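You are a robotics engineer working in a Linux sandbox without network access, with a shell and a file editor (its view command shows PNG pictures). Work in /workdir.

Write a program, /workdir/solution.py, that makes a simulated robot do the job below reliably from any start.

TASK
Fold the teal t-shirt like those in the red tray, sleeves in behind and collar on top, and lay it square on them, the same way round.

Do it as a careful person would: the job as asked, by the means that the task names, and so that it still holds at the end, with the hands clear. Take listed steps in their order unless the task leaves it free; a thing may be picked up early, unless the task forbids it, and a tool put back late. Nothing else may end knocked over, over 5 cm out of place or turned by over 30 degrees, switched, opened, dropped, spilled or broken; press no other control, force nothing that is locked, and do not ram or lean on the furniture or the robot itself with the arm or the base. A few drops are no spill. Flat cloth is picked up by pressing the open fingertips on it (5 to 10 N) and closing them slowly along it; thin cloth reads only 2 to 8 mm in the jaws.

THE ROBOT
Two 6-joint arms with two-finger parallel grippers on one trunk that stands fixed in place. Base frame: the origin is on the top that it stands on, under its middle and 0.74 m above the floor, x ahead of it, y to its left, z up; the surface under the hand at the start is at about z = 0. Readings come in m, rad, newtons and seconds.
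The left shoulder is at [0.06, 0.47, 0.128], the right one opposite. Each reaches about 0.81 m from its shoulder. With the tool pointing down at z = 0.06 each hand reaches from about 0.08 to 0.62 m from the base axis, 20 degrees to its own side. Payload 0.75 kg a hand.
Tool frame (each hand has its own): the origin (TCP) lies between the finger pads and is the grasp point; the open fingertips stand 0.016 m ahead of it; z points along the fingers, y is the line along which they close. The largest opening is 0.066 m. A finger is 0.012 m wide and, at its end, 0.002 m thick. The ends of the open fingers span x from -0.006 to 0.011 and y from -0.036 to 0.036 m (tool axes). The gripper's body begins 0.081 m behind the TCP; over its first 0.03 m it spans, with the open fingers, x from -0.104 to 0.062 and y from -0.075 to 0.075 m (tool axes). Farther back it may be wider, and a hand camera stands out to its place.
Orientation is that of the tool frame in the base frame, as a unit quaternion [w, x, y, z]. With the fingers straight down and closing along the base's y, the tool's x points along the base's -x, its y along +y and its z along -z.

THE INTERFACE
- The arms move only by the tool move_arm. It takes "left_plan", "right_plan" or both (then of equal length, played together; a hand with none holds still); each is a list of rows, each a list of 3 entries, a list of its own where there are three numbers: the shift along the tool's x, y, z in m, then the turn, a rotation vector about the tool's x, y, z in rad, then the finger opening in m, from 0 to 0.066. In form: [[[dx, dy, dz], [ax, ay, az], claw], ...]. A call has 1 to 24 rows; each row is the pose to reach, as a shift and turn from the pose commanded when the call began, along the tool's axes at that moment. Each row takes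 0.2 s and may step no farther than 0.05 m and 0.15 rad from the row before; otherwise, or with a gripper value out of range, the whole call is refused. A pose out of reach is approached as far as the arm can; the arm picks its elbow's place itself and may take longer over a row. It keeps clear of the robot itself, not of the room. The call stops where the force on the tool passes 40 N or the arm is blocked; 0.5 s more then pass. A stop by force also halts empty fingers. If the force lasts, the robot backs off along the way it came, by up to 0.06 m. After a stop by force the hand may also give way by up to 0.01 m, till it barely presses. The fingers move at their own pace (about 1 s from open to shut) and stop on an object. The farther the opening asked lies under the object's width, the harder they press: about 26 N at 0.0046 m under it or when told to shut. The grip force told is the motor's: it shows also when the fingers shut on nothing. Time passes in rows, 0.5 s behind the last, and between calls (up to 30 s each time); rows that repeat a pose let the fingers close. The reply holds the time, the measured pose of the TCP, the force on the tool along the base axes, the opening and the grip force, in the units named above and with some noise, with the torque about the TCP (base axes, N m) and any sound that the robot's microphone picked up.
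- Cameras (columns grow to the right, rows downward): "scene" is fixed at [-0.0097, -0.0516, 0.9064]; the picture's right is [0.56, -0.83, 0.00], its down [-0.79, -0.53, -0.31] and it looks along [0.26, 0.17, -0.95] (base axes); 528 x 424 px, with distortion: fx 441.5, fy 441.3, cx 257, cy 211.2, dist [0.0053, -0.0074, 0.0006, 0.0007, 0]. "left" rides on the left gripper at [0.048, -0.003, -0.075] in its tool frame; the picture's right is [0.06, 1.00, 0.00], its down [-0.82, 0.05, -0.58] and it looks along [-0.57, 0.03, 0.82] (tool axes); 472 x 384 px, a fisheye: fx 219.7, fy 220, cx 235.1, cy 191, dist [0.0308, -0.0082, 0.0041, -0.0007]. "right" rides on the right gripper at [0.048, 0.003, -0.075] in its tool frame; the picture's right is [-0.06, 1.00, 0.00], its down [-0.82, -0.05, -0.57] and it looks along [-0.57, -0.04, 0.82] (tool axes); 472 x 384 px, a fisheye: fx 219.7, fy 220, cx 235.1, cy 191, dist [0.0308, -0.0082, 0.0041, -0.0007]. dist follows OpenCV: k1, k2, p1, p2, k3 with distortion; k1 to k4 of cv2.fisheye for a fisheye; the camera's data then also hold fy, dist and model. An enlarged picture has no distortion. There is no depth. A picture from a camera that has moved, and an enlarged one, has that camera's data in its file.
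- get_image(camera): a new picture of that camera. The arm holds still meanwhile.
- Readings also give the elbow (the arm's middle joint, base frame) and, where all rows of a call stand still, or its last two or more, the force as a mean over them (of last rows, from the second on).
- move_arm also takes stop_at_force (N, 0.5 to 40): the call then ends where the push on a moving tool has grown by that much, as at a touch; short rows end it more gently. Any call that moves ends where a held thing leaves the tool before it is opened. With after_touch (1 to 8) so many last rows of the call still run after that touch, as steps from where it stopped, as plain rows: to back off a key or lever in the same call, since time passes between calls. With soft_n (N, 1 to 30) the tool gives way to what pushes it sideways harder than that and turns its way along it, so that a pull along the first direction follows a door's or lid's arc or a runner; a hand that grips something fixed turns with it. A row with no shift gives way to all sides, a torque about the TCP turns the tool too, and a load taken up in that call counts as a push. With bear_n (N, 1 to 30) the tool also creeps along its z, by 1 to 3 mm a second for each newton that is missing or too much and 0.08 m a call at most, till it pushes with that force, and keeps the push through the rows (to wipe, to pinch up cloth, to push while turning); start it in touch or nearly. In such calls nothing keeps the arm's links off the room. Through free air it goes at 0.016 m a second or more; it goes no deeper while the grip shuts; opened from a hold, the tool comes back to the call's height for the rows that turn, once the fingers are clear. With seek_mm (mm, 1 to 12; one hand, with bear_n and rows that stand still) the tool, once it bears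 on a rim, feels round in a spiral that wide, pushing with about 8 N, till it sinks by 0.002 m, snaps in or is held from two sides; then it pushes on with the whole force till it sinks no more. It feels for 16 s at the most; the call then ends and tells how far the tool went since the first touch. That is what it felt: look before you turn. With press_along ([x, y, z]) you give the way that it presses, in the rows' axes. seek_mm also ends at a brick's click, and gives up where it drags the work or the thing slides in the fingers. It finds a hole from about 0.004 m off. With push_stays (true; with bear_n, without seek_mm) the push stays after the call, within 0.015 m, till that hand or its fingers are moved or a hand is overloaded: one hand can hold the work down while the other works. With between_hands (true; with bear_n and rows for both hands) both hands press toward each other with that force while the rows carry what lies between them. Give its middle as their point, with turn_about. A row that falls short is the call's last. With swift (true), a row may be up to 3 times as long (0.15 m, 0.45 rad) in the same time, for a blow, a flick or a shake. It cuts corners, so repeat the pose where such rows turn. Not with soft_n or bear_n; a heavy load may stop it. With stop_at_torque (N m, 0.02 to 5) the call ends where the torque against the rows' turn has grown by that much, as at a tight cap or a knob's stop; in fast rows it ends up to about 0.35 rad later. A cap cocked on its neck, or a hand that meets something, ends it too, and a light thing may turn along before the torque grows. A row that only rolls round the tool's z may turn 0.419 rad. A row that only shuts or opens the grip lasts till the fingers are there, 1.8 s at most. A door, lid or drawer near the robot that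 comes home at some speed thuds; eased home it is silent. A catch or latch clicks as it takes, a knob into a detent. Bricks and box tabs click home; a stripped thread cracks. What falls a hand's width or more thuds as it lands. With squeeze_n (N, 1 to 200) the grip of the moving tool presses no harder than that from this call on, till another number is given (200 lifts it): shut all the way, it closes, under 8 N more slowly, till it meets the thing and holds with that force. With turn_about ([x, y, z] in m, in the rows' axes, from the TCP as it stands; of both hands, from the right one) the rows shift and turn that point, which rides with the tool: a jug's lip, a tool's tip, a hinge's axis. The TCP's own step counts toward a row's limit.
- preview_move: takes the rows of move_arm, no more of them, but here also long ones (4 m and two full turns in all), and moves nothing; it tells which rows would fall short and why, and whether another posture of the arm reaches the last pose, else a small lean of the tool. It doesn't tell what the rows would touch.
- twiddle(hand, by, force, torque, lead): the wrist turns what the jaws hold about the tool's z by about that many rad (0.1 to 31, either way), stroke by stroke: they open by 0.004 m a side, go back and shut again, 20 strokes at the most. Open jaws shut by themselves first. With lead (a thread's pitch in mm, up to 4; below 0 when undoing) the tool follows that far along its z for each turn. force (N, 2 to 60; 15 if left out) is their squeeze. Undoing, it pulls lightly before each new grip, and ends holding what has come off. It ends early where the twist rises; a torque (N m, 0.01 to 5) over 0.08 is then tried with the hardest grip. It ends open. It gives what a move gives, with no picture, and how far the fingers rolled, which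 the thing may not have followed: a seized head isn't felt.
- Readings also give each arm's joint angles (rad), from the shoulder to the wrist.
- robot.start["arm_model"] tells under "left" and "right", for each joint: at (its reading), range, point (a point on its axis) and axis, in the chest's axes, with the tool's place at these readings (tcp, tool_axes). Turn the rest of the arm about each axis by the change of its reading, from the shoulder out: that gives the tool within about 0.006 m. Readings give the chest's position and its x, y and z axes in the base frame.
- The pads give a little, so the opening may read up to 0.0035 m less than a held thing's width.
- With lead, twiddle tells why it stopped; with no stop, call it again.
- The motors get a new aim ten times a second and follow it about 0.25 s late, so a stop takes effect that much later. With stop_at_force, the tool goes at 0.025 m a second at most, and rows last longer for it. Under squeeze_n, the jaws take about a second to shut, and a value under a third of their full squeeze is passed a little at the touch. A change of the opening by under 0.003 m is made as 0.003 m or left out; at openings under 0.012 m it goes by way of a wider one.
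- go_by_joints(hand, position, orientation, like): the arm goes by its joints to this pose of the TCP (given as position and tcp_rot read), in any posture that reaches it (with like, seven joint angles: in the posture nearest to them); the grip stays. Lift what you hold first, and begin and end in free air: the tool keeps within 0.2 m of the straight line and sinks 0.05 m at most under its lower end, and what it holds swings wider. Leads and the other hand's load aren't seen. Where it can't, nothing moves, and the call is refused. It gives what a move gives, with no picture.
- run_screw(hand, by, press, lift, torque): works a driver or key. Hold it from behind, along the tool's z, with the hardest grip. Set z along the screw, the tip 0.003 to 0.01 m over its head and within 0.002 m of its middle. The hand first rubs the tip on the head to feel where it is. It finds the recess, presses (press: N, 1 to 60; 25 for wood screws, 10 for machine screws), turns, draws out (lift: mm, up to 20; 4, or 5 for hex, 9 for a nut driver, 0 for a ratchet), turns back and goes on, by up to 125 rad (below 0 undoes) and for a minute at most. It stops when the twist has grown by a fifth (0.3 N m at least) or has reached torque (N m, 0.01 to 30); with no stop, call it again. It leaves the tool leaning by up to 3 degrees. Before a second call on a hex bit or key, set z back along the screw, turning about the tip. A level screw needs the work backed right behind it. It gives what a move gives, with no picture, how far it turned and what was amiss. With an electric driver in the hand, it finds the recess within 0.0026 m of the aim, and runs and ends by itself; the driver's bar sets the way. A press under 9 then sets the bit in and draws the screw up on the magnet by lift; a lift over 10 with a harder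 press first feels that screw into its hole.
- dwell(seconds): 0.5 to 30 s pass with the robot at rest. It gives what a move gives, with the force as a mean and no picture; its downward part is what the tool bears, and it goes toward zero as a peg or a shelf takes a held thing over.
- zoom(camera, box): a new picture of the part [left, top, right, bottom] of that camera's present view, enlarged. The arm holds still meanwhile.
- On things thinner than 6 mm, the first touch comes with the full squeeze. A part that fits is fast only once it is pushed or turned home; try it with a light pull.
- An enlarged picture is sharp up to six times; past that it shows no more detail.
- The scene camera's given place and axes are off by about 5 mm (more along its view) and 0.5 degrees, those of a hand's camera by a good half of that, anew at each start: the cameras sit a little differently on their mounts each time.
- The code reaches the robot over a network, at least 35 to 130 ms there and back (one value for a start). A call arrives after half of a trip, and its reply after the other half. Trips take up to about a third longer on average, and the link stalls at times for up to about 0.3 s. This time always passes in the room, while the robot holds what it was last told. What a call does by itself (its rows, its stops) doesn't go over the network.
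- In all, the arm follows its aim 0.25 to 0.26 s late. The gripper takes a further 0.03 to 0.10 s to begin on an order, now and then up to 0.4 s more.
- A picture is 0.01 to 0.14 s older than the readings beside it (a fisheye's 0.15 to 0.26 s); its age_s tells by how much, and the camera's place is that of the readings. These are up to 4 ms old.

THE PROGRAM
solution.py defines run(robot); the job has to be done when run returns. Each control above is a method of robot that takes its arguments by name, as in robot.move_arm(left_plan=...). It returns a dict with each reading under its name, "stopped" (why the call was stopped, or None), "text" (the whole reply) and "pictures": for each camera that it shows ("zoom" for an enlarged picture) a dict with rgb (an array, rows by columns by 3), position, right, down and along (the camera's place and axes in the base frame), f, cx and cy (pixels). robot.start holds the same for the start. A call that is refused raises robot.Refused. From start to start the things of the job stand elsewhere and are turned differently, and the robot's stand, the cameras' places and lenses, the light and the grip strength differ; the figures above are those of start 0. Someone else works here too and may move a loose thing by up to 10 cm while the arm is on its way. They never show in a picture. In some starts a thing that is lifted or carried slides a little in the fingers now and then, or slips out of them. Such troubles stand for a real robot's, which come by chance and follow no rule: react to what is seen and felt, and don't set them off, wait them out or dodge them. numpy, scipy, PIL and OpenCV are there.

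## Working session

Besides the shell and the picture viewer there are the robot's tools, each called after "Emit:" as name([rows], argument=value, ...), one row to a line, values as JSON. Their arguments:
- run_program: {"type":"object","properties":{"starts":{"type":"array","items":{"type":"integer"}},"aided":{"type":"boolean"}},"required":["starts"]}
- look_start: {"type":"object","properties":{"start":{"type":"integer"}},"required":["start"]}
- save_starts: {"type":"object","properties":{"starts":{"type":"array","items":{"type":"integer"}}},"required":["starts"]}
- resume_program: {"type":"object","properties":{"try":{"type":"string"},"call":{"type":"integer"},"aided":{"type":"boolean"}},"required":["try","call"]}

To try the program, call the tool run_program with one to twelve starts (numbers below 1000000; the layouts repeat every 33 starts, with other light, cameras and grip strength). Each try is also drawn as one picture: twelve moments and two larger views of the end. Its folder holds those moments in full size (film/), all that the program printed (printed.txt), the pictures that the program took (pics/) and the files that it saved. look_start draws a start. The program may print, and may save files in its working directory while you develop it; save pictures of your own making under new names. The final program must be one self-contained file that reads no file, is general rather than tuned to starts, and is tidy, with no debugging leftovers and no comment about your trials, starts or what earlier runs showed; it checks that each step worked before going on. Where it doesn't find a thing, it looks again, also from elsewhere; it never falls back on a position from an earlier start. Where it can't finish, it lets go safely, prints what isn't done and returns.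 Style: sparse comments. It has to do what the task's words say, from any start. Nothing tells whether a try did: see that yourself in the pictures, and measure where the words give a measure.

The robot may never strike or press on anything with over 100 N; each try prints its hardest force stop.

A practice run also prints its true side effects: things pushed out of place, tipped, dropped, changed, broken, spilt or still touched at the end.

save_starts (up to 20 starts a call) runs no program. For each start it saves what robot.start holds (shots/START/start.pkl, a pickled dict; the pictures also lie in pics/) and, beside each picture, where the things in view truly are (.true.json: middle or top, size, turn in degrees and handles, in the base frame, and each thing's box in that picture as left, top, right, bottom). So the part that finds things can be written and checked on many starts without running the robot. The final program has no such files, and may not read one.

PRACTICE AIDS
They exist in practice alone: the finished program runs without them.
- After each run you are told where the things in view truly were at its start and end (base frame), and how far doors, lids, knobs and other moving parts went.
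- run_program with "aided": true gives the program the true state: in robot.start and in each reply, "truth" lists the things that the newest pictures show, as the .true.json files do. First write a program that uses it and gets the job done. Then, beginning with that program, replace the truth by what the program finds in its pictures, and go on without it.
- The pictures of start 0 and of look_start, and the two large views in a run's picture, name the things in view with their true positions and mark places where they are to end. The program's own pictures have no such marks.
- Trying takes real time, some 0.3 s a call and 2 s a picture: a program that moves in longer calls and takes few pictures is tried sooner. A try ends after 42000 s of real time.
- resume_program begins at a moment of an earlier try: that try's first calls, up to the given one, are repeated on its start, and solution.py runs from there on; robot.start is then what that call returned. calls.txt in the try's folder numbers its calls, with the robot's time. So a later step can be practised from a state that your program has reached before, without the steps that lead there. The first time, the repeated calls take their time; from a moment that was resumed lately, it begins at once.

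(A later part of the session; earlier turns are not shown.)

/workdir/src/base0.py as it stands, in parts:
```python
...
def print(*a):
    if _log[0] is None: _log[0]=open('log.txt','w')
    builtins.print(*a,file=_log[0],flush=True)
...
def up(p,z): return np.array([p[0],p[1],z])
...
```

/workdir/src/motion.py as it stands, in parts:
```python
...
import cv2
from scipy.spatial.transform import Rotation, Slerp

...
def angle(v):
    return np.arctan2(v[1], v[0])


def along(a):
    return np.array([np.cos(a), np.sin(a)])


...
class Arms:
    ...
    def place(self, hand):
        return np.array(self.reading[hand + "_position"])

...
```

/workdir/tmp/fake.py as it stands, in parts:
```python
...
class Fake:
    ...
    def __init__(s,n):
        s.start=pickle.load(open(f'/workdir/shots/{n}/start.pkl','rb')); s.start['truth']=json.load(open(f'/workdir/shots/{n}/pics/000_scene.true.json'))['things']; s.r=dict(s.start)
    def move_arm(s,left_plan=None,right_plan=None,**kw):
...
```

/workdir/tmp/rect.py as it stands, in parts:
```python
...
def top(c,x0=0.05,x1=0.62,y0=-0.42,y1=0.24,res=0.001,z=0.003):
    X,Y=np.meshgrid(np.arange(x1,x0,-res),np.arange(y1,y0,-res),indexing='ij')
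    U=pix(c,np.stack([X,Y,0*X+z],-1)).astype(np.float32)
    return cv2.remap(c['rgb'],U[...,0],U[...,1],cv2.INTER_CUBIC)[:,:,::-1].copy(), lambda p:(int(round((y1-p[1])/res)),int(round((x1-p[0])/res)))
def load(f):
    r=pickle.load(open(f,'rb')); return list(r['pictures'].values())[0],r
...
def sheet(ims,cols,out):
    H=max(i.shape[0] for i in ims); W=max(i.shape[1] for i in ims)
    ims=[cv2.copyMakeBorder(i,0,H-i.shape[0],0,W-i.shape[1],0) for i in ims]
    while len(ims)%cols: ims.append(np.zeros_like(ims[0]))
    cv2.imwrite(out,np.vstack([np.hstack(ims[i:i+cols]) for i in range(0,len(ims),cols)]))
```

Emit:
resume_program(try="008_start18", call=3)

```text
start 18: the program ran to its end; ended at 6 s after 0 calls; force stops 0; side effects: wash tee is still touched; picture: runs/010_start18/film.png
truly, at the start (base frame, m): teal t-shirt middle [0.285, 0.036, 0.032], its own corners (two of the hem, then the upper outer ends) [[0.363, 0.05, 0.001], [0.292, 0.034, 0.001], [0.225, 0.129, 0.001], [0.348, -0.034, 0.001]], the middle of its top edge [0.199, 0.05, 0.005], 21% lying open; folded yellow t-shirt middle [0.338, 0.336, 0.035], turned 86.0 degrees; folded white t-shirt middle [0.34, 0.336, 0.014], turned 84.0 degrees; red linen tray middle [0.341, 0.333, 0.007], turned 85.0 degrees
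truly, at the end (base frame, m): teal t-shirt middle [0.284, 0.037, 0.029], its own corners (two of the hem, then the upper outer ends) [[0.364, 0.048, 0.001], [0.292, 0.034, 0.001], [0.214, 0.108, 0.0], [0.347, -0.032, 0.006]], the middle of its top edge [0.198, 0.052, 0.005], 18% lying open; folded white t-shirt middle [0.34, 0.336, 0.014], turned 84.0 degrees; red linen tray middle [0.341, 0.333, 0.007], turned 85.0 degrees; folded yellow t-shirt middle [0.338, 0.336, 0.035], turned 86.0 degrees
13:02:26 2757 /workdir/runs/010_start18 True ['stopped', 'text', 'time_s', 'left_position', 'left_tcp_rot', 'left_force', 'left_mean force', 'left_wrist_torque', 'left_grip_width', 'left_grip_force', 'left_joint angles', 'left_elbow', 'right_position', 'right_tcp_rot', 'right_force', 'right_mean force', 'right_wrist_torque', 'right_grip_width', 'right_grip_force', 'right_joint angles', 'right_elbow', "left joints allow a turn about the tool's z of", "right joints allow a turn about the tool's z of", 'chest position', 'chest axes', 'pictures', 'arm_model'] 5.8
```

```bash
cd /workdir
grep -l "left the tool" runs/*/log.txt runs/*/printed.txt; grep -h "left the tool" runs/00[78]*/log.txt | cut -c1-260; echo; for s in 1 2 14 18 30; do echo == $s; grep " n=1 " runs/008_start$s/log.txt | grep -v "g[234][0-9]\.[0-9]/0" | cut -c1-170; done; python3 - <<'E'
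import pickle
s=pickle.load(open('/workdir/shots/1/start.pkl','rb'))
print(s['text'][:1500]); print([ (j['range']) for j in s['arm_model']['left']['joints']] if 'joints' in s['arm_model']['left'] else s['arm_model']['left'])
E
```

```text
runs/006_start21/log.txt

== 1
  mv3 t=8.0 w=151 n=1  | l [0.189, 0.054, 0.017] e[5, -4, 5] r1 F[0, -1, 3] g4.9/14 | r [0.268, -0.118, 0.022] e[7, 7, 10] r2 F[3, 5, 10] g6.8/14
  mv14 t=25.7 w=625 n=1  | l [0.208, 0.045, 0.015] e[1, -4, 3] r1 F[-1, 1, 2] g1.9/14 | r [0.209, -0.234, 0.018] e[6, 2, 6] r2 F[0, -2, 11] g2.7/13
  mv25 t=44.1 w=950 n=1  | l [0.469, 0.089, 0.018] e[1, -3, 6] r1 F[-1, 1, 3] g4.9/14 | r [0.44, -0.29, 0.02] e[2, 1, 8] r1 F[-1, -1, 8] g3.0/22
  mv33 t=55.3 w=1138 n=1  | l [0.411, 0.142, 0.018] e[2, -4, 6] r1 F[2, -2, 6] g3.4/14
  mv41 t=71.8 w=1381 n=1  | r [0.422, -0.276, 0.017] e[-5, 5, 5] r1 F[-6, -2, 13] g0.0/6
  mv49 t=83.2 w=1528 n=1  | l [0.129, 0.075, 0.015] e[2, -3, 3] r1 F[0, 0, 2] g0.0/8
  mv57 t=94.6 w=1560 n=1  | r [0.141, -0.229, 0.016] e[4, 4, 5] r1 F[-2, -4, 12] g0.0/12
== 2
  mv3 t=6.1 w=159 n=1  | l [0.234, 0.009, 0.021] e[0, -4, 9] r1 F[1, -2, 9] g4.8/18 | r [0.329, -0.15, 0.021] e[2, 5, 9] r2 F[-1, -1, 10] g5.1/14
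  mv13 t=22.2 w=524 n=1  | l [0.23, 0.047, 0.02] e[6, -1, 8] r1 F[0, 2, 6] g3.7/17 | r [0.198, -0.223, 0.018] e[5, 4, 6] r1 F[2, 0, 10] g3.7/17
  mv19 t=30.6 w=741 n=1  | l [0.121, 0.06, 0.029] e[1, -1, 5] r1 F[-1, -1, 2] g3.4/16 | r [0.123, -0.221, 0.028] e[3, 0, 4] r1 F[1, 1, 2] g3.7/16
  mv26 t=46.4 w=1010 n=1  | l [0.395, 0.096, 0.022] e[3, -3, 10] r1 F[0, -2, 10] g4.1/17 | r [0.432, -0.289, 0.018] e[4, 4, 6] r2 F[0, 0, 8] g3.7/17
  mv34 t=58.1 w=1125 n=1  | l [0.122, 0.07, 0.018] e[0, -5, 6] r1 F[0, -1, 4] g0.0/19
  mv42 t=68.7 w=1164 n=1  | r [0.143, -0.232, 0.016] e[2, 6, 4] r1 F[-1, 2, 7] g0.0/11
  mv50 t=79.7 w=1257 n=1  | l [0.392, 0.149, 0.021] e[3, -3, 9] r1 F[-1, 3, 6] g3.1/16
  mv58 t=91.8 w=1436 n=1  | r [0.42, -0.272, 0.016] e[2, 4, 4] r1 F[1, 2, 5] g0.0/6
== 14
  mv3 t=6.1 w=161 n=1  | l [0.241, 0.085, 0.02] e[2, -4, 8] r1 F[0, -2, 10] g4.9/16 | r [0.364, -0.056, 0.021] e[2, 2, 9] r1 F[-1, -3, 6] g5.8/15
  mv13 t=21.8 w=481 n=1  | l [0.235, 0.059, 0.018] e[3, -3, 7] r1 F[0, 0, 6] g4.1/16 | r [0.203, -0.212, 0.017] e[4, 3, 5] r1 F[2, 1, 5] g3.2/16
  mv24 t=41.6 w=896 n=1  | l [0.386, 0.088, 0.021] e[4, -3, 9] r1 F[1, 0, 11] g4.1/15 | r [0.393, -0.234, 0.019] e[3, 2, 7] r1 F[-2, -2, 7] g4.9/16
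  mv32 t=53.8 w=1091 n=1  | l [0.361, 0.127, 0.019] e[1, -4, 7] r1 F[-1, 2, 6] g3.8/16
  mv40 t=65.3 w=1222 n=1  | r [0.383, -0.263, 0.016] e[2, 1, 4] r1 F[-1, -1, 1] g0.0/24
  mv48 t=76.9 w=1308 n=1  | l [0.126, 0.073, 0.017] e[3, -3, 5] r1 F[1, 0, 5] g0.0/23
  mv56 t=87.9 w=1350 n=1  | r [0.142, -0.233, 0.016] e[2, 2, 4] r1 F[0, 0, 4] g0.0/11
== 18
  mv3 t=5.8 w=166 n=1  | l [0.222, 0.104, 0.02] e[1, -5, 8] r2 F[-1, 2, 11] g4.6/15 | r [0.349, -0.03, 0.022] e[4, 2, 10] r1 F[2, 4, 8] g5.9/15
  mv13 t=21.3 w=492 n=1  | l [0.233, 0.08, 0.02] e[7, -3, 8] r1 F[1, 0, 12] g3.5/15 | r [0.2, -0.205, 0.018] e[5, 3, 6] r2 F[1, 0, 8] g2.4/15
  mv19 t=29.7 w=696 n=1  | l [0.121, 0.059, 0.028] e[1, -2, 4] r1 F[0, -1, 2] g3.2/15 | r [0.123, -0.22, 0.027] e[3, 1, 3] r1 F[0, 1, 3] g2.4/15
  mv26 t=40.6 w=844 n=1  | l [0.465, 0.064, 0.022] e[1, -4, 9] r1 F[-3, 2, 9] g5.1/15
  mv34 t=52.9 w=1057 n=1  | l [0.402, 0.135, 0.021] e[3, -3, 9] r1 F[1, -1, 9] g3.5/15 | r [0.139, 0.07, 0.019] e[5, 3, 7] r1 F[0, -6, 6] g3.5/15
  mv43 t=73.3 w=1369 n=1  | r [0.418, -0.286, 0.016] e[2, 1, 4] r1 F[0, -1, 3] g0.0/1 | l [0.134, -0.232, 0.022] e[-7, -5, 14] r2 F[-3, 5, 9] g0.0/22
== 30
  mv3 t=9.1 w=193 n=1  | l [0.236, 0.099, 0.019] e[6, -3, 7] r1 F[0, 0, 7] g4.5/17 | r [0.311, -0.075, 0.021] e[3, 2, 9] r1 F[-1, -1, 8] g4.5/18
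  mv14 t=28.2 w=626 n=1  | l [0.232, 0.056, 0.02] e[2, -5, 8] r1 F[0, 1, 8] g2.2/17 | r [0.22, -0.222, 0.018] e[2, 4, 6] r1 F[0, -1, 10] g4.6/16
  mv20 t=36.8 w=862 n=1  | l [0.12, 0.055, 0.029] e[0, -2, 5] r1 F[1, -2, 2] g2.2/17 | r [0.123, -0.216, 0.03] e[3, 2, 6] r1 F[0, 1, 2] g4.3/16
  mv27 t=47.7 w=1009 n=1  | l [0.464, 0.058, 0.021] e[1, -4, 9] r1 F[0, 0, 6] g4.3/17 | r [0.414, -0.296, 0.019] e[4, 2, 7] r1 F[0, 1, 9] g3.2/17
  mv35 t=61.7 w=1231 n=1  | l [0.399, 0.125, 0.021] e[1, -3, 9] r1 F[2, -1, 6] g3.4/17
  mv43 t=78.8 w=1538 n=1  | r [0.412, -0.293, 0.016] e[1, 3, 4] r1 F[-1, -2, 10] g0.0/4
  mv51 t=91.8 w=1629 n=1  | l [0.181, 0.065, 0.018] e[3, 0, 6] r1 F[0, 5, 5] g0.0/13
  mv59 t=104.8 w=1710 n=1  | r [0.192, -0.24, 0.018] e[4, 6, 6] r2 F[1, 2, 11] g2.7/17
time_s: 0.0
left_position: [0.3356, 0.1089, 0.2676]
left_tcp_rot: [-0.005, 0.003, 1.0, 0.006]
left_force: [-0.2, -0.5, -0.7]
left_wrist_torque: [0.01, -0.02, 0.04]
left_grip_width: 0.0661
left_grip_force: 0.0
left_joint angles: [0.92, 0.393, 0.0, 0.892, 0.0, 1.874, 0.913]
left_elbow: [0.163, 0.335, 0.3819]
right_position: [0.3202, -0.1492, 0.2724]
right_tcp_rot: [-0.003, -0.002, 1.0, -0.006]
right_force: [0.1, -0.1, 0.4]
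right_wrist_torque: [-0.03, 0.01, 0.0]
right_grip_width: 0.0661
right_grip_force: 0.0
right_joint angles: [0.89, 0.218, 0.0, 1.138, -0.002, 1.801, 0.887]
right_elbow: [0.1369, -0.374, 0.4081]
chest position: [-0.0, -0.0001, 0.1279]
chest axes: [[1.0, 0.0, 0.0], [0.0, 1.0, 0.0], [0.0, 0.0, 1.0]]
{'at': [0.91909, 0.3927, 0.0, 0.89117, 0.00052, 1.87448, 0.91333], 'range': [[-3.05433, 3.05433], [-1.81514, 1.22173], [0.0, 0.0], [0.03491, 3.10669], [-3.05433, 3.05433], [-1.8326, 2.19911], [-3.05433, 3.05433]], 'point': [[0.06, 0.47, -0.048], [0.06, 0.47, 0.0], [0.06, 0.47, 0.0], [0.163, 0.335, 0.2544], [0.2793, 0.1825, 0.311], [0.3375, 0.1062, 0.3393], [0.3364, 0.1076, 0.2346]], 'axis': [[0.0, 0.0, -1.0], [0.7951, 0.6065, 0.0], [0.0, 0.0, 0.0], [0.7951, 0.6065, 0.0], [-0.5817, 0.7626, -0.283], [0.7952, 0.6064, -0.0004], [0.0105, -0.013, 0.9999]], 'slides': [False, False, False, False, False, False, False], 'tcp': [0.3355, 0.1088, 0.1396], 'tool_axes': [[-0.9999, 0.0052, 0.0098], [0.0053, 0.9999, 0.013], [-0.0097, 0.013, -0.9999]]}
```

```bash
cd /workdir && rm -f tmp/v.png; python3 - <<'E'
import sys; sys.path.insert(0,'/workdir/tmp')
from rect import *
ims=[]
for s in (1,21,30):
    for p in ('press_left','shut_left','press_right','shut_right'):
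        f=glob.glob(f'/workdir/runs/008_start{s}/r*_{p}.pkl')[0]
        c,r=load(f); ims.append(c['rgb'][:,:,::-1].copy())
sheet(ims,4,'/workdir/tmp/v.png')
E
```

```text
(no output)
```

View /workdir/tmp/v.png

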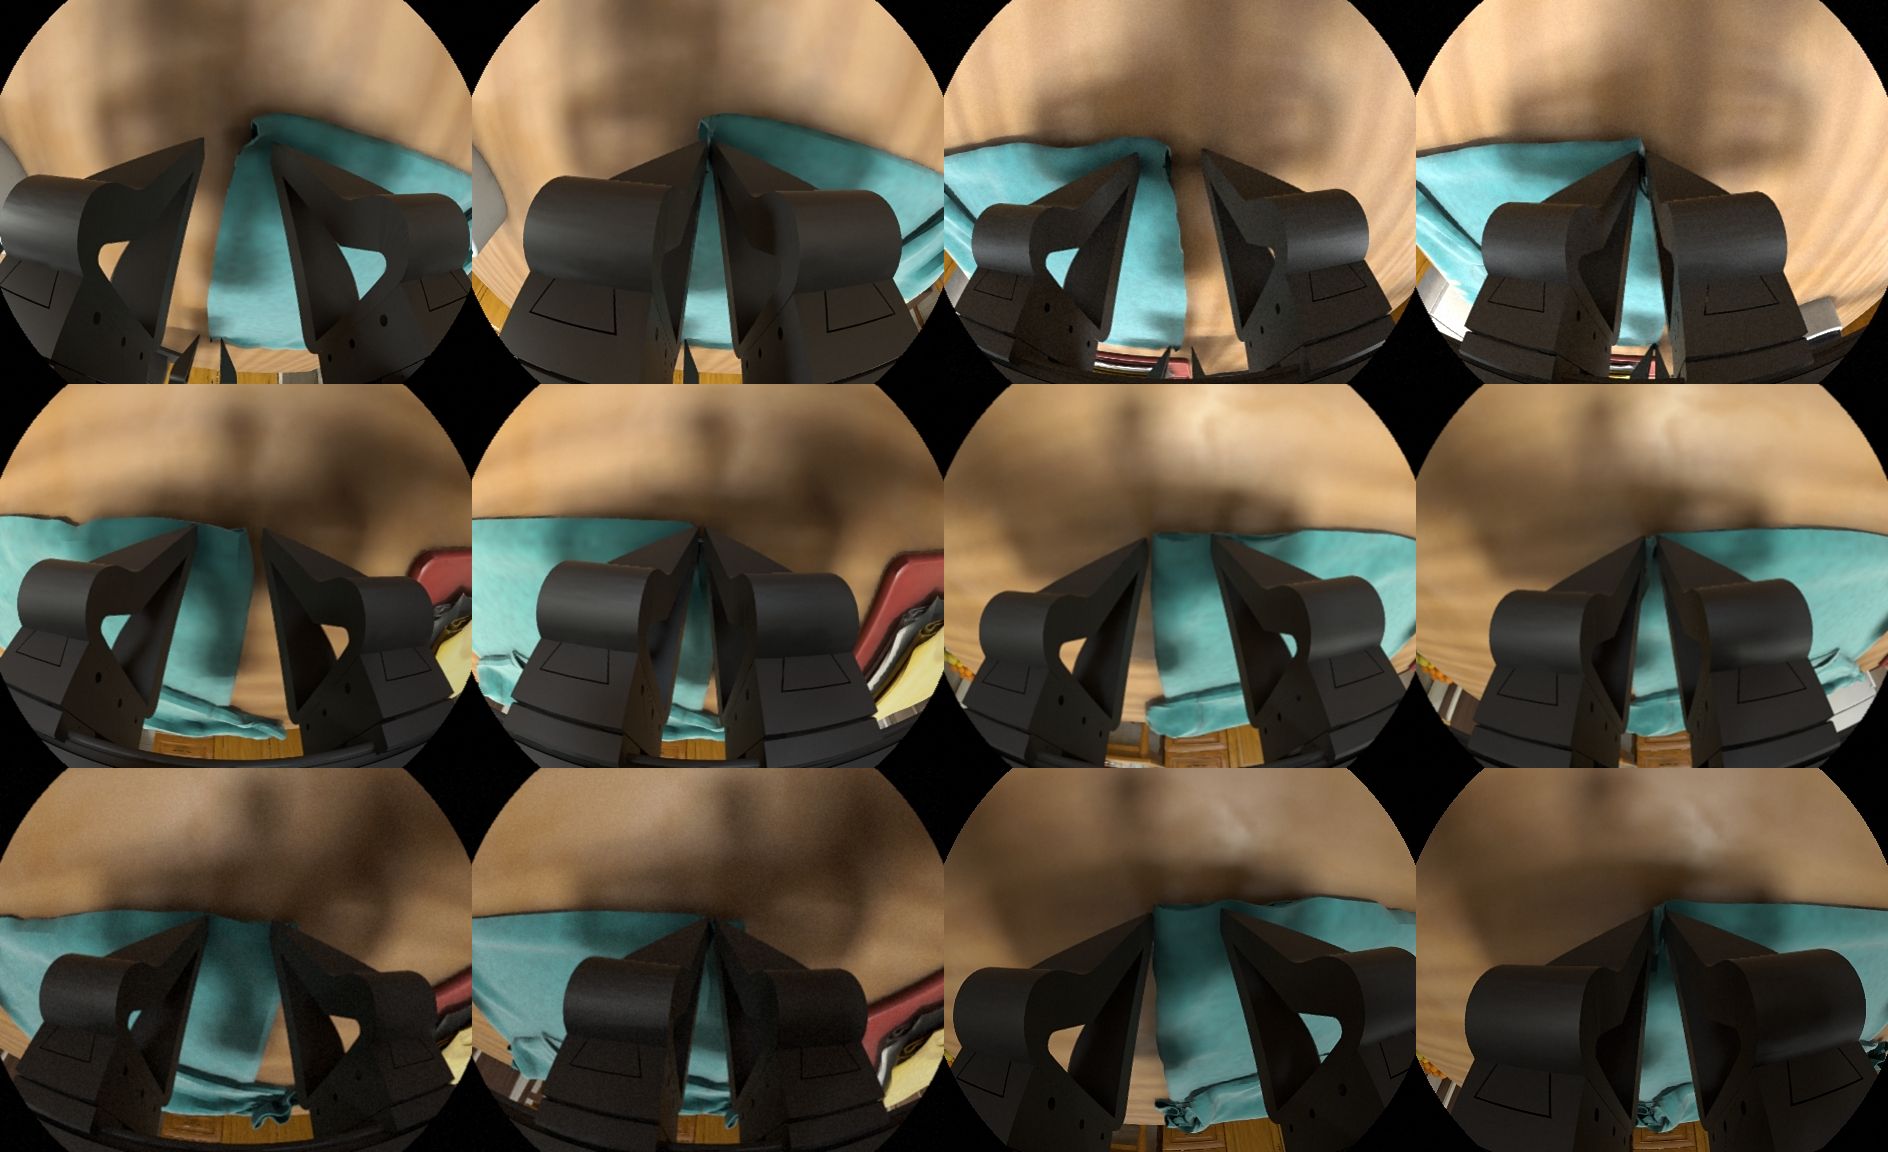

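```bash
cd /workdir && rm -f tmp/v.png; python3 - <<'E'
import sys; sys.path.insert(0,'/workdir/tmp')
from rect import *
# chromaticity histograms: log(G/R) vs log(B/G)
def hist(ims):
    H=np.zeros((400,400))
    for im in ims:
        a=cv2.GaussianBlur(im.astype(np.float32),(0,0),1.0)+4; m=a.max(2)>30
        x=np.log(a[...,1]/a[...,0])[m]; y=np.log(a[...,2]/a[...,1])[m]
        H+=np.histogram2d(y,x,400,[[-1.4,0.6],[-1.,1.]])[0]
    I=cv2.applyColorMap((255*np.log1p(H)/np.log1p(H.max())).astype(np.uint8),cv2.COLORMAP_TURBO)[::-1].copy(); I=cv2.resize(I,None,fx=2,fy=2,interpolation=0)
    for v in np.arange(-1.4,1.01,0.2):
        cv2.line(I,(int((v+1)*400),0),(int((v+1)*400),800),(90,90,90),1); cv2.putText(I,f'{v:.1f}',(int((v+1)*400),795),0,0.4,(255,255,255),1)
        cv2.line(I,(0,int((0.6-v)*400)),(800,int((0.6-v)*400)),(90,90,90),1); cv2.putText(I,f'{v:.1f}',(0,int((0.6-v)*400)),0,0.4,(255,255,255),1)
    return I
S=[pickle.load(open(f'/workdir/shots/{n}/start.pkl','rb'))['pictures'] for n in range(33)]
sheet([hist([s['scene']['rgb'] for s in S]),hist([s[h]['rgb'] for s in S for h in('left','right')])],2,'/workdir/tmp/v.png')
print({k:(v if not hasattr(v,'shape') or v.size<10 else v.shape) for k,v in S[0]['left'].items()})
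E
ls runs/005_start0 runs/006_start1 | head -50
```

```text
{'position': array([0.3028, 0.3443, 0.3369]), 'right': array([-0.0582,  0.9983,  0.0054]), 'down': array([0.8241, 0.045 , 0.5647]), 'along': array([ 0.5636,  0.0373, -0.8253]), 'f': 219.7, 'cx': 235.1, 'cy': 191.0, 'fy': 220.0, 'dist': array([ 0.0308, -0.0082,  0.0041, -0.0007]), 'model': 'fisheye', 'age_s': 0.185, 'rgb': (384, 472, 3)}
runs/005_start0:
calls.txt
film
film.png
pics
printed.txt
r001_scene.pkl
r002_scene.pkl
r003_right.pkl
r004_scene.pkl
r005_left.pkl
solution.py

runs/006_start1:
calls.txt
film
film.png
log.txt
pics
printed.txt
r001_left.pkl
r002_right.pkl
r003_left.pkl
r004_right.pkl
r005_scene.pkl
r006_scene.pkl
r007_left.pkl
r008_right.pkl
r009_scene.pkl
r010_scene.pkl
r011_scene.pkl
solution.py
```

View /workdir/tmp/v.png

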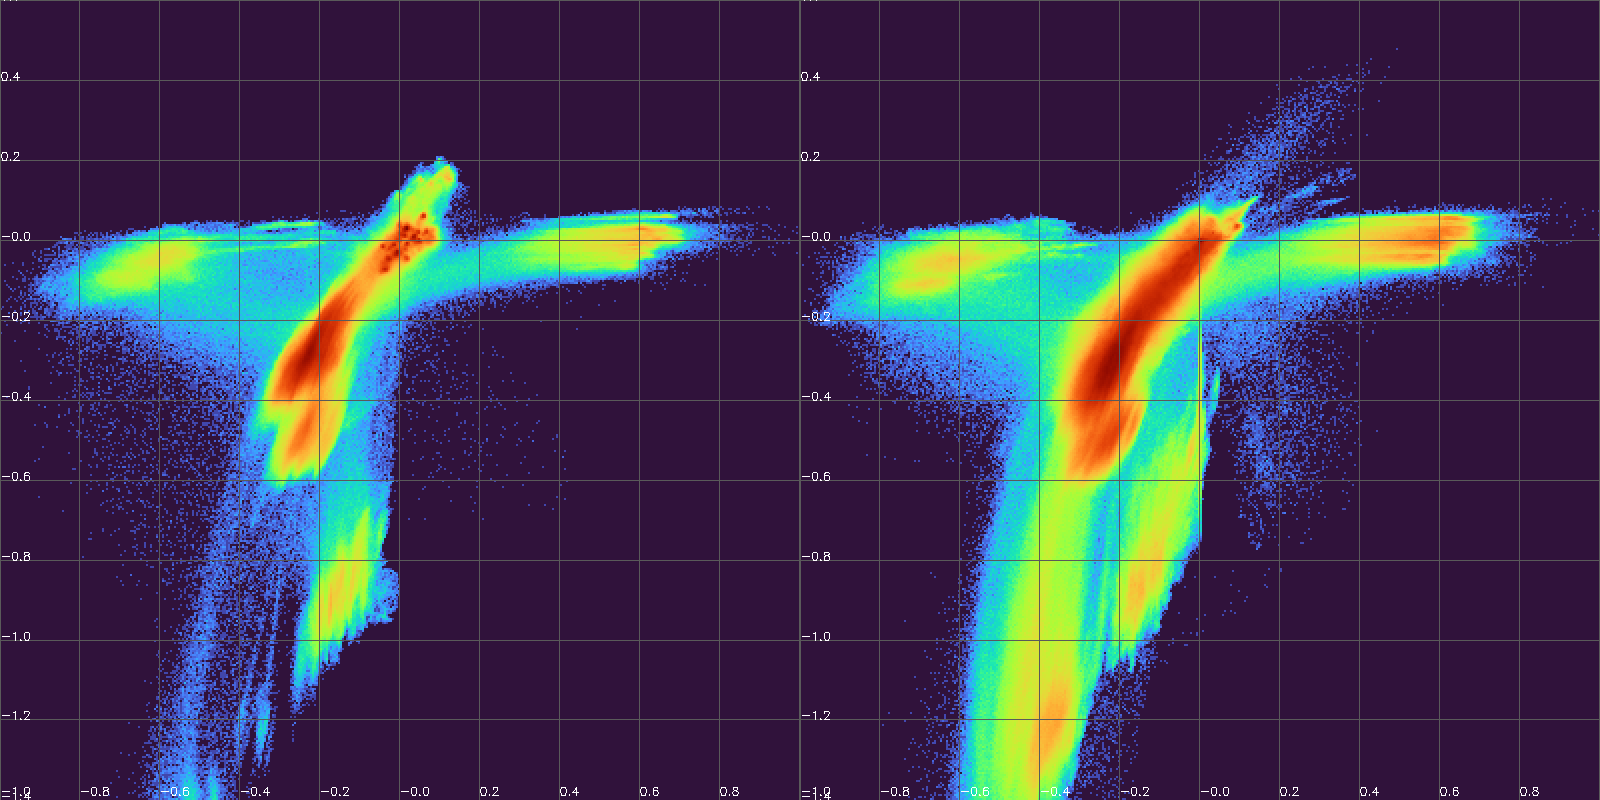

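```bash
cd /workdir && cat > src/vision.py <<'E'


CELL = 0.002
CORNER = np.array([-0.1, -0.64])
GRID = CORNER + CELL * np.stack(np.meshgrid(np.arange(440), np.arange(640), indexing="ij"), axis=-1)

# Half of the shirt's outline from the hem's middle to the neck: across, then up.
PATTERN = np.array([[0, 0], [0.158, 0], [0.159, 0.255], [0.204, 0.252], [0.245, 0.336],
                    [0.128, 0.397], [0.06, 0.424], [0.05, 0.436], [0.025, 0.427], [0, 0.425]])
HALF, SHOULDER_TOP, LENGTH = PATTERN[1, 0], PATTERN[5, 1], PATTERN[-1, 1]


class Frame:
    """A place and direction on the table, with coordinates across (to the left) and up."""

    def __init__(self, origin, turn):
        self.origin, self.turn = np.asarray(origin, float), turn
        self.up, self.across = along(turn), along(turn + np.pi / 2)

    def point(self, p):
        return self.origin + np.asarray(p, float) @ np.array([self.across, self.up])

    def local(self, p):
        return (np.asarray(p, float) - self.origin) @ np.array([self.across, self.up]).T


def pixels(picture, points):
    d = points - picture["position"]
    x, y, z = d @ picture["right"], d @ picture["down"], d @ picture["along"]
    k = picture.get("dist")
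    if picture.get("model") == "fisheye":
        r = np.hypot(x, y) + 1e-9
        t = np.arctan2(r, z)
        scale = np.where(t < 1.1, t * np.polyval([*k[3::-1], 1], t * t) / r, 1e3)
    else:
        scale = 1 / np.maximum(z, 1e-3)
        if k is not None:
            scale = scale * np.polyval([k[1], k[0], 1], np.minimum((x * x + y * y) * scale ** 2, 1))
    return ((picture["cx"] + picture["f"] * x * scale).astype(np.float32),
            (picture["cy"] + picture.get("fy", picture["f"]) * y * scale).astype(np.float32))


def project(picture, layer, points, height):
    u, v = pixels(picture, np.concatenate([points, np.full(points.shape[:-1] + (1,), height)], axis=-1))
    return cv2.remap(layer.astype(np.float32), u, v, cv2.INTER_LINEAR)


def opened(mask, size):
    return cv2.morphologyEx(mask.astype(np.uint8), cv2.MORPH_OPEN, np.ones((size, size))) > 0


def grown(mask, size):
    return cv2.dilate(mask.astype(np.uint8), cv2.getStructuringElement(cv2.MORPH_ELLIPSE, (size, size))) > 0


def colours(picture):
    """Masks of the picture: teal, red, yellow, and what the robot's own dark parts don't hide."""
    if "masks" not in picture:
        r, g, b = np.moveaxis(np.log(cv2.GaussianBlur(picture["rgb"].astype(np.float32), (0, 0), 0.8) + 4), -1, 0)
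        cool, blue = g - r, b - g
        teal = opened((cool > 0.15) & (cool - blue > 0.2) & (blue > -0.25) & (g > np.log(24)), 2)
        hidden = opened(~teal & (g < np.log(125)) & ((cool + blue > -0.16) | (g < np.log(22))), 5)
        picture["masks"] = {"teal": teal, "seen": teal | ~grown(hidden, 5),
                            "red": opened((cool - 0.8 * blue < -0.18) & (blue > -0.25), 2),
                            "yellow": opened((blue < -0.35) & (cool > 0.05 + 0.3 * blue), 2)}
    return picture["masks"]


def signs(picture, points, height, colour="teal"):
    """Over points at a height: 1 where the colour is, -1 where it isn't, 0 where that isn't seen."""
    masks = colours(picture)
    return project(picture, masks["seen"] * (2.0 * masks[colour] - 1), points, height)


def sample(raster, points):
    index = (np.asarray(points) - CORNER) / CELL
    return ndimage.map_coordinates(raster, np.moveaxis(index, -1, 0), order=1, mode="nearest")


def largest(mask):
    labels, count = ndimage.label(mask)
    return labels == 1 + np.argmax(np.bincount(labels.ravel(), minlength=2)[1:]) if count else mask


def shift_to_match(raster, picture, spot, height, spread, limit):
    """How far the picture shows the raster's teal shape around spot shifted, and how well they agree."""
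    inner, outer = int(2.2 * spread / CELL), int(limit / CELL)
    steps = np.arange(-inner - outer, inner + outer + 1) * CELL
    offsets = np.stack(np.meshgrid(steps, steps, indexing="ij"), axis=-1)
    middle = offsets[outer:-outer, outer:-outer]
    wanted = (sample(raster, spot + middle) * np.exp(-(middle ** 2).sum(-1) / (2 * spread ** 2))).astype(np.float32)
    seen = signs(picture, spot + offsets, height)
    overlap = cv2.matchTemplate(np.abs(seen), np.abs(wanted), cv2.TM_CCORR) / np.abs(wanted).sum()
    agreement = cv2.matchTemplate(seen, wanted, cv2.TM_CCORR) / np.abs(wanted).sum() / (overlap + 0.01)
    shifts = offsets[inner:-inner, inner:-inner]
    best = np.unravel_index(np.argmax(agreement - 0.06 * (shifts ** 2).sum(-1) / limit ** 2), agreement.shape)
    return shifts[best], agreement[best]


def turned(picture, turn):
    rot = Rotation.from_rotvec(turn)
    return dict(picture, **{axis: rot.apply(picture[axis]) for axis in ("right", "down", "along")})


class View:
    """The table from above, put together from pictures."""

    def __init__(self, picture, height=0.004):
        self.height, self.pictures = height, [picture]
        self.teal = signs(picture, GRID, height)
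        self.trace()

    def add(self, picture):
        """Fills unseen parts from a hand's picture, whose aim is first matched to what is known."""
        border = grown(self.shape, 31) & grown(~self.shape, 31) & (np.abs(self.teal) > 0.9)
        if border.sum() > 300:
            points, known = GRID[border][None, ::5], self.teal[border][::5]
            masks = colours(picture)
            layer = masks["seen"] * (2.0 * masks["teal"] - 1)
            turn = np.zeros(3)
            for blur in (8, 2):
                soft, seen = (cv2.GaussianBlur(m.astype(np.float32), (0, 0), blur) for m in (layer, masks["seen"]))

                def mismatch(t):
                    camera = turned(picture, t)
                    cover = project(camera, seen, points, self.height)[0]
                    return (t @ t - project(camera, soft, points, self.height)[0] @ known / (cover.sum() + 20))

                turn = minimize(mismatch, turn, method="Nelder-Mead", options={
                    "initial_simplex": turn + np.r_[np.zeros((1, 3)), np.eye(3) * blur * 0.005],
                    "xatol": 1e-3, "fatol": 1e-3}).x
            picture = turned(picture, turn)
        self.pictures.append(picture)
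        self.teal = np.clip(self.teal + 2 * (1 - np.abs(self.teal)) * signs(picture, GRID, self.height), -1, 1)
        self.trace()

    def trace(self):
        self.shape = ndimage.binary_fill_holes(largest(opened(self.teal > 0.05, 2)))
        self.area = self.shape.sum() * CELL ** 2
        unseen = opened(~self.shape & (self.teal > -0.5), 3)
        self.sign = np.where(self.shape, 1, np.where(unseen, 0, -1)).astype(np.float32)
        rim = self.shape & grown(~self.shape, 3)
        self.cut = GRID[rim & grown(unseen, 5)]
        self.outline = GRID[rim]
        mask = self.shape.astype(np.uint8)
        self.depth = CELL * np.where(self.shape, cv2.distanceTransform(mask, cv2.DIST_L2, 5) - 0.5,
                                     0.5 - cv2.distanceTransform(1 - mask, cv2.DIST_L2, 5))

    def layer(self, pick):
        """pick(picture) over the table, from the first picture that sees each place."""
        out, todo = np.zeros(self.shape.shape, np.float32), np.ones(self.shape.shape, bool)
        for picture in self.pictures:
            here = todo & (project(picture, colours(picture)["seen"], GRID, self.height) > 0.9)
            out[here] = project(picture, pick(picture), GRID, self.height)[here]
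            todo &= ~here
        return out

    def edge(self, start, direction):
        """Where the way from start along direction leaves the cloth."""
        way = start + np.arange(0, 0.5, 0.001)[:, None] * direction
        return way[np.argmax(sample(self.depth, way) < 0)]


def stitches(corners, pitch=0.008):
    """Points along a half outline and its mirror image."""
    points = np.concatenate([np.linspace(a, b, int(np.linalg.norm(b - a) / pitch) + 1, endpoint=False)
                             for a, b in zip(corners[:-1], corners[1:])])
    return np.r_[points, points * [-1, 1]]


HEM_PART = stitches(np.r_[PATTERN[:2], [[HALF, 0.17]]])
TOP_PART = stitches(PATTERN[5:])


def misfit(view, frame, points):
    return np.abs(sample(view.depth, frame.point(points)))


def fit(view, frame, points):
    found = least_squares(lambda q: sample(view.depth, Frame(q[:2], q[2]).point(points)),
                          [*frame.origin, frame.turn], loss="cauchy", f_scale=0.003,
                          x_scale=[0.01, 0.01, 0.05], max_nfev=25)
    return Frame(found.x[:2], found.x[2])


def find_hem(view):
    """The shirt's frame from its hem and sides, and the share of them that the outline shows."""
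    contour = max(cv2.findContours(view.shape.astype(np.uint8), cv2.RETR_EXTERNAL, cv2.CHAIN_APPROX_NONE)[0], key=len)
    corners = CORNER + CELL * cv2.approxPolyDP(cv2.convexHull(contour), 0.006 / CELL, True)[:, 0, ::-1]
    middle = GRID[view.shape].mean(axis=0)
    guesses = []
    for a in corners:
        for b in corners:
            frame = Frame((a + b) / 2, angle(b - a) - np.pi / 2)
            if abs(np.linalg.norm(b - a) - 2 * HALF) < 0.06 and frame.local(middle)[1] > 0:
                guesses.append((np.minimum(misfit(view, frame, HEM_PART), 0.03).mean(), frame))
    best = None, 0.0
    for _, frame in sorted(guesses, key=lambda guess: guess[0])[:4]:
        frame = fit(view, frame, HEM_PART)
        share = np.mean(np.exp(-(misfit(view, frame, HEM_PART) / 0.012) ** 2))
        if share > best[1]:
            best = frame, share
    return best


def find_ends(view):
    """The two points of the outline that lie farthest apart."""
    hull = cv2.convexHull(view.outline.astype(np.float32))[:, 0].astype(float)
    far = np.linalg.norm(hull[:, None] - hull, axis=-1)
    return hull[list(np.unravel_index(np.argmax(far), far.shape))]
E
sed -i 's/^from scipy.spatial.transform import Rotation, Slerp/from scipy import ndimage\nfrom scipy.optimize import least_squares, minimize\nfrom scipy.spatial.transform import Rotation, Slerp/' src/motion.py
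cat > tmp/lib.py <<'E'
import sys,glob,pickle,json,time
sys.path.insert(0,'/workdir/tmp')
import rect
from rect import sheet,load
for _f in ('motion','vision'): exec(open(f'/workdir/src/{_f}.py').read())
def show(view,x0=0.03,x1=0.65,y0=-0.45,y1=0.3,res=0.002,name=''):
    im,to=rect.top(view.pictures[0],x0,x1,y0,y1,res,view.height)
    for p in view.pictures[1:]:
        im2,_=rect.top(p,x0,x1,y0,y1,res,view.height); m=im.sum(2)==0; im[m]=im2[m]
    for p in view.outline: cv2.circle(im,to(p),0,(255,255,255),-1)
    for p in view.cut: cv2.circle(im,to(p),1,(0,0,255),-1)
    cv2.putText(im,name,(3,13),0,0.45,(255,255,255),1)
    return im,to
E
rm -f tmp/v.png; python3 - <<'E'
exec(open('/workdir/tmp/lib.py').read())
ims=[]
for f in sorted(glob.glob('/workdir/runs/008_*/r*_s[12].pkl'))+sorted(glob.glob('/workdir/runs/007_*/r*scene*.pkl'))[:12]:
    c,r=load(f); t=time.time(); V=View(c); t1=time.time(); fr,sh=find_hem(V); t2=time.time()
    im,to=show(V,name=f.split('runs/')[1][:-4]+f' {sh:.2f} {V.area:.3f}',res=0.0025)
    if fr:
        for p in fr.point(stitches(PATTERN)): cv2.circle(im,to(p),1,(255,0,255),-1)
    ims.append(im)
print(t1-t,t2-t1)
sheet(ims,6,'/workdir/tmp/v.png')
E
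```

```text
0.03618812561035156 0.0014696121215820312
```

View /workdir/tmp/v.png

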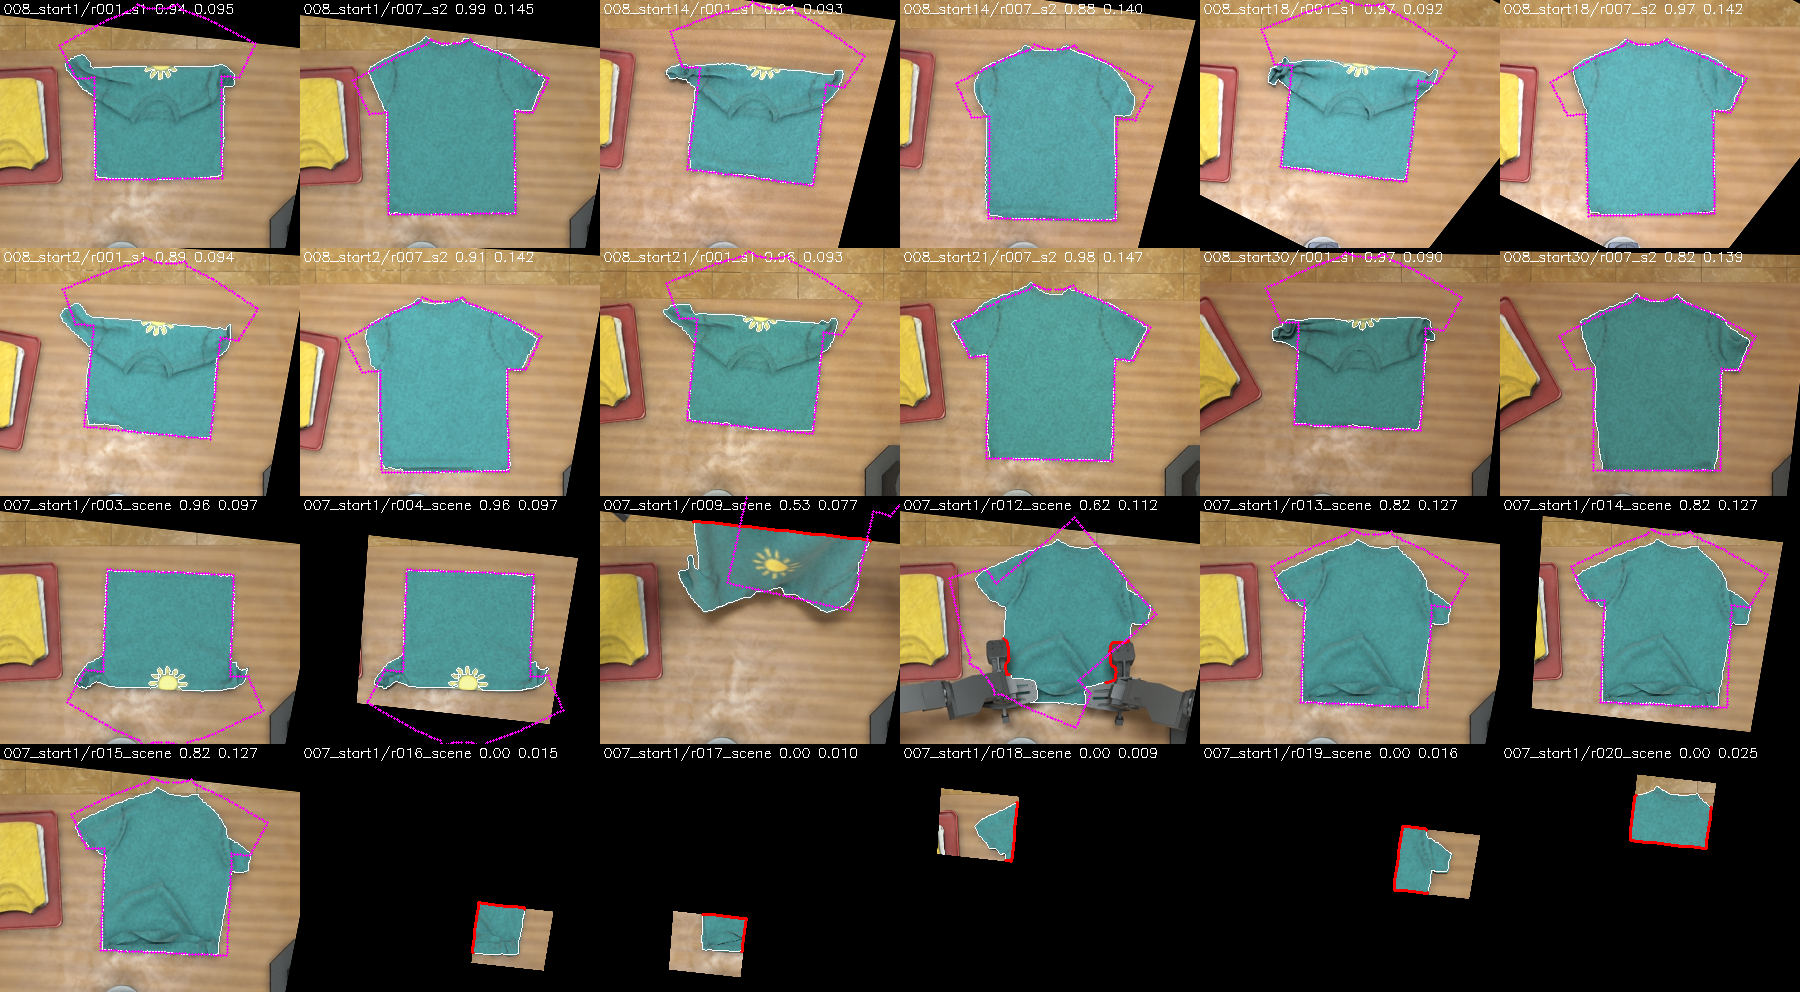

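```bash
cd /workdir && rm -f tmp/v.png; python3 - <<'E'
exec(open('/workdir/tmp/lib.py').read())
ims=[]
for n in range(33):
    s=pickle.load(open(f'/workdir/shots/{n}/start.pkl','rb')); T=json.load(open(f'/workdir/shots/{n}/pics/000_scene.true.json'))['things'][0]
    V=View(s['pictures']['scene'],0.01); c=T['centre']
    im,to=show(V,c[0]-0.15,c[0]+0.15,c[1]-0.15,c[1]+0.15,0.0012,name=f'{n} {V.area:.3f}')
    for p in find_ends(V): cv2.circle(im,to(p),5,(255,0,255),2)
    for p in T['own_corners'][2:]: cv2.circle(im,to(p),3,(0,255,255),-1)
    for p in T['own_corners'][:2]: cv2.circle(im,to(p),3,(255,0,0),-1)
    ims.append(im)
sheet(ims,7,'/workdir/tmp/v.png')
E
```

```text
(no output)
```

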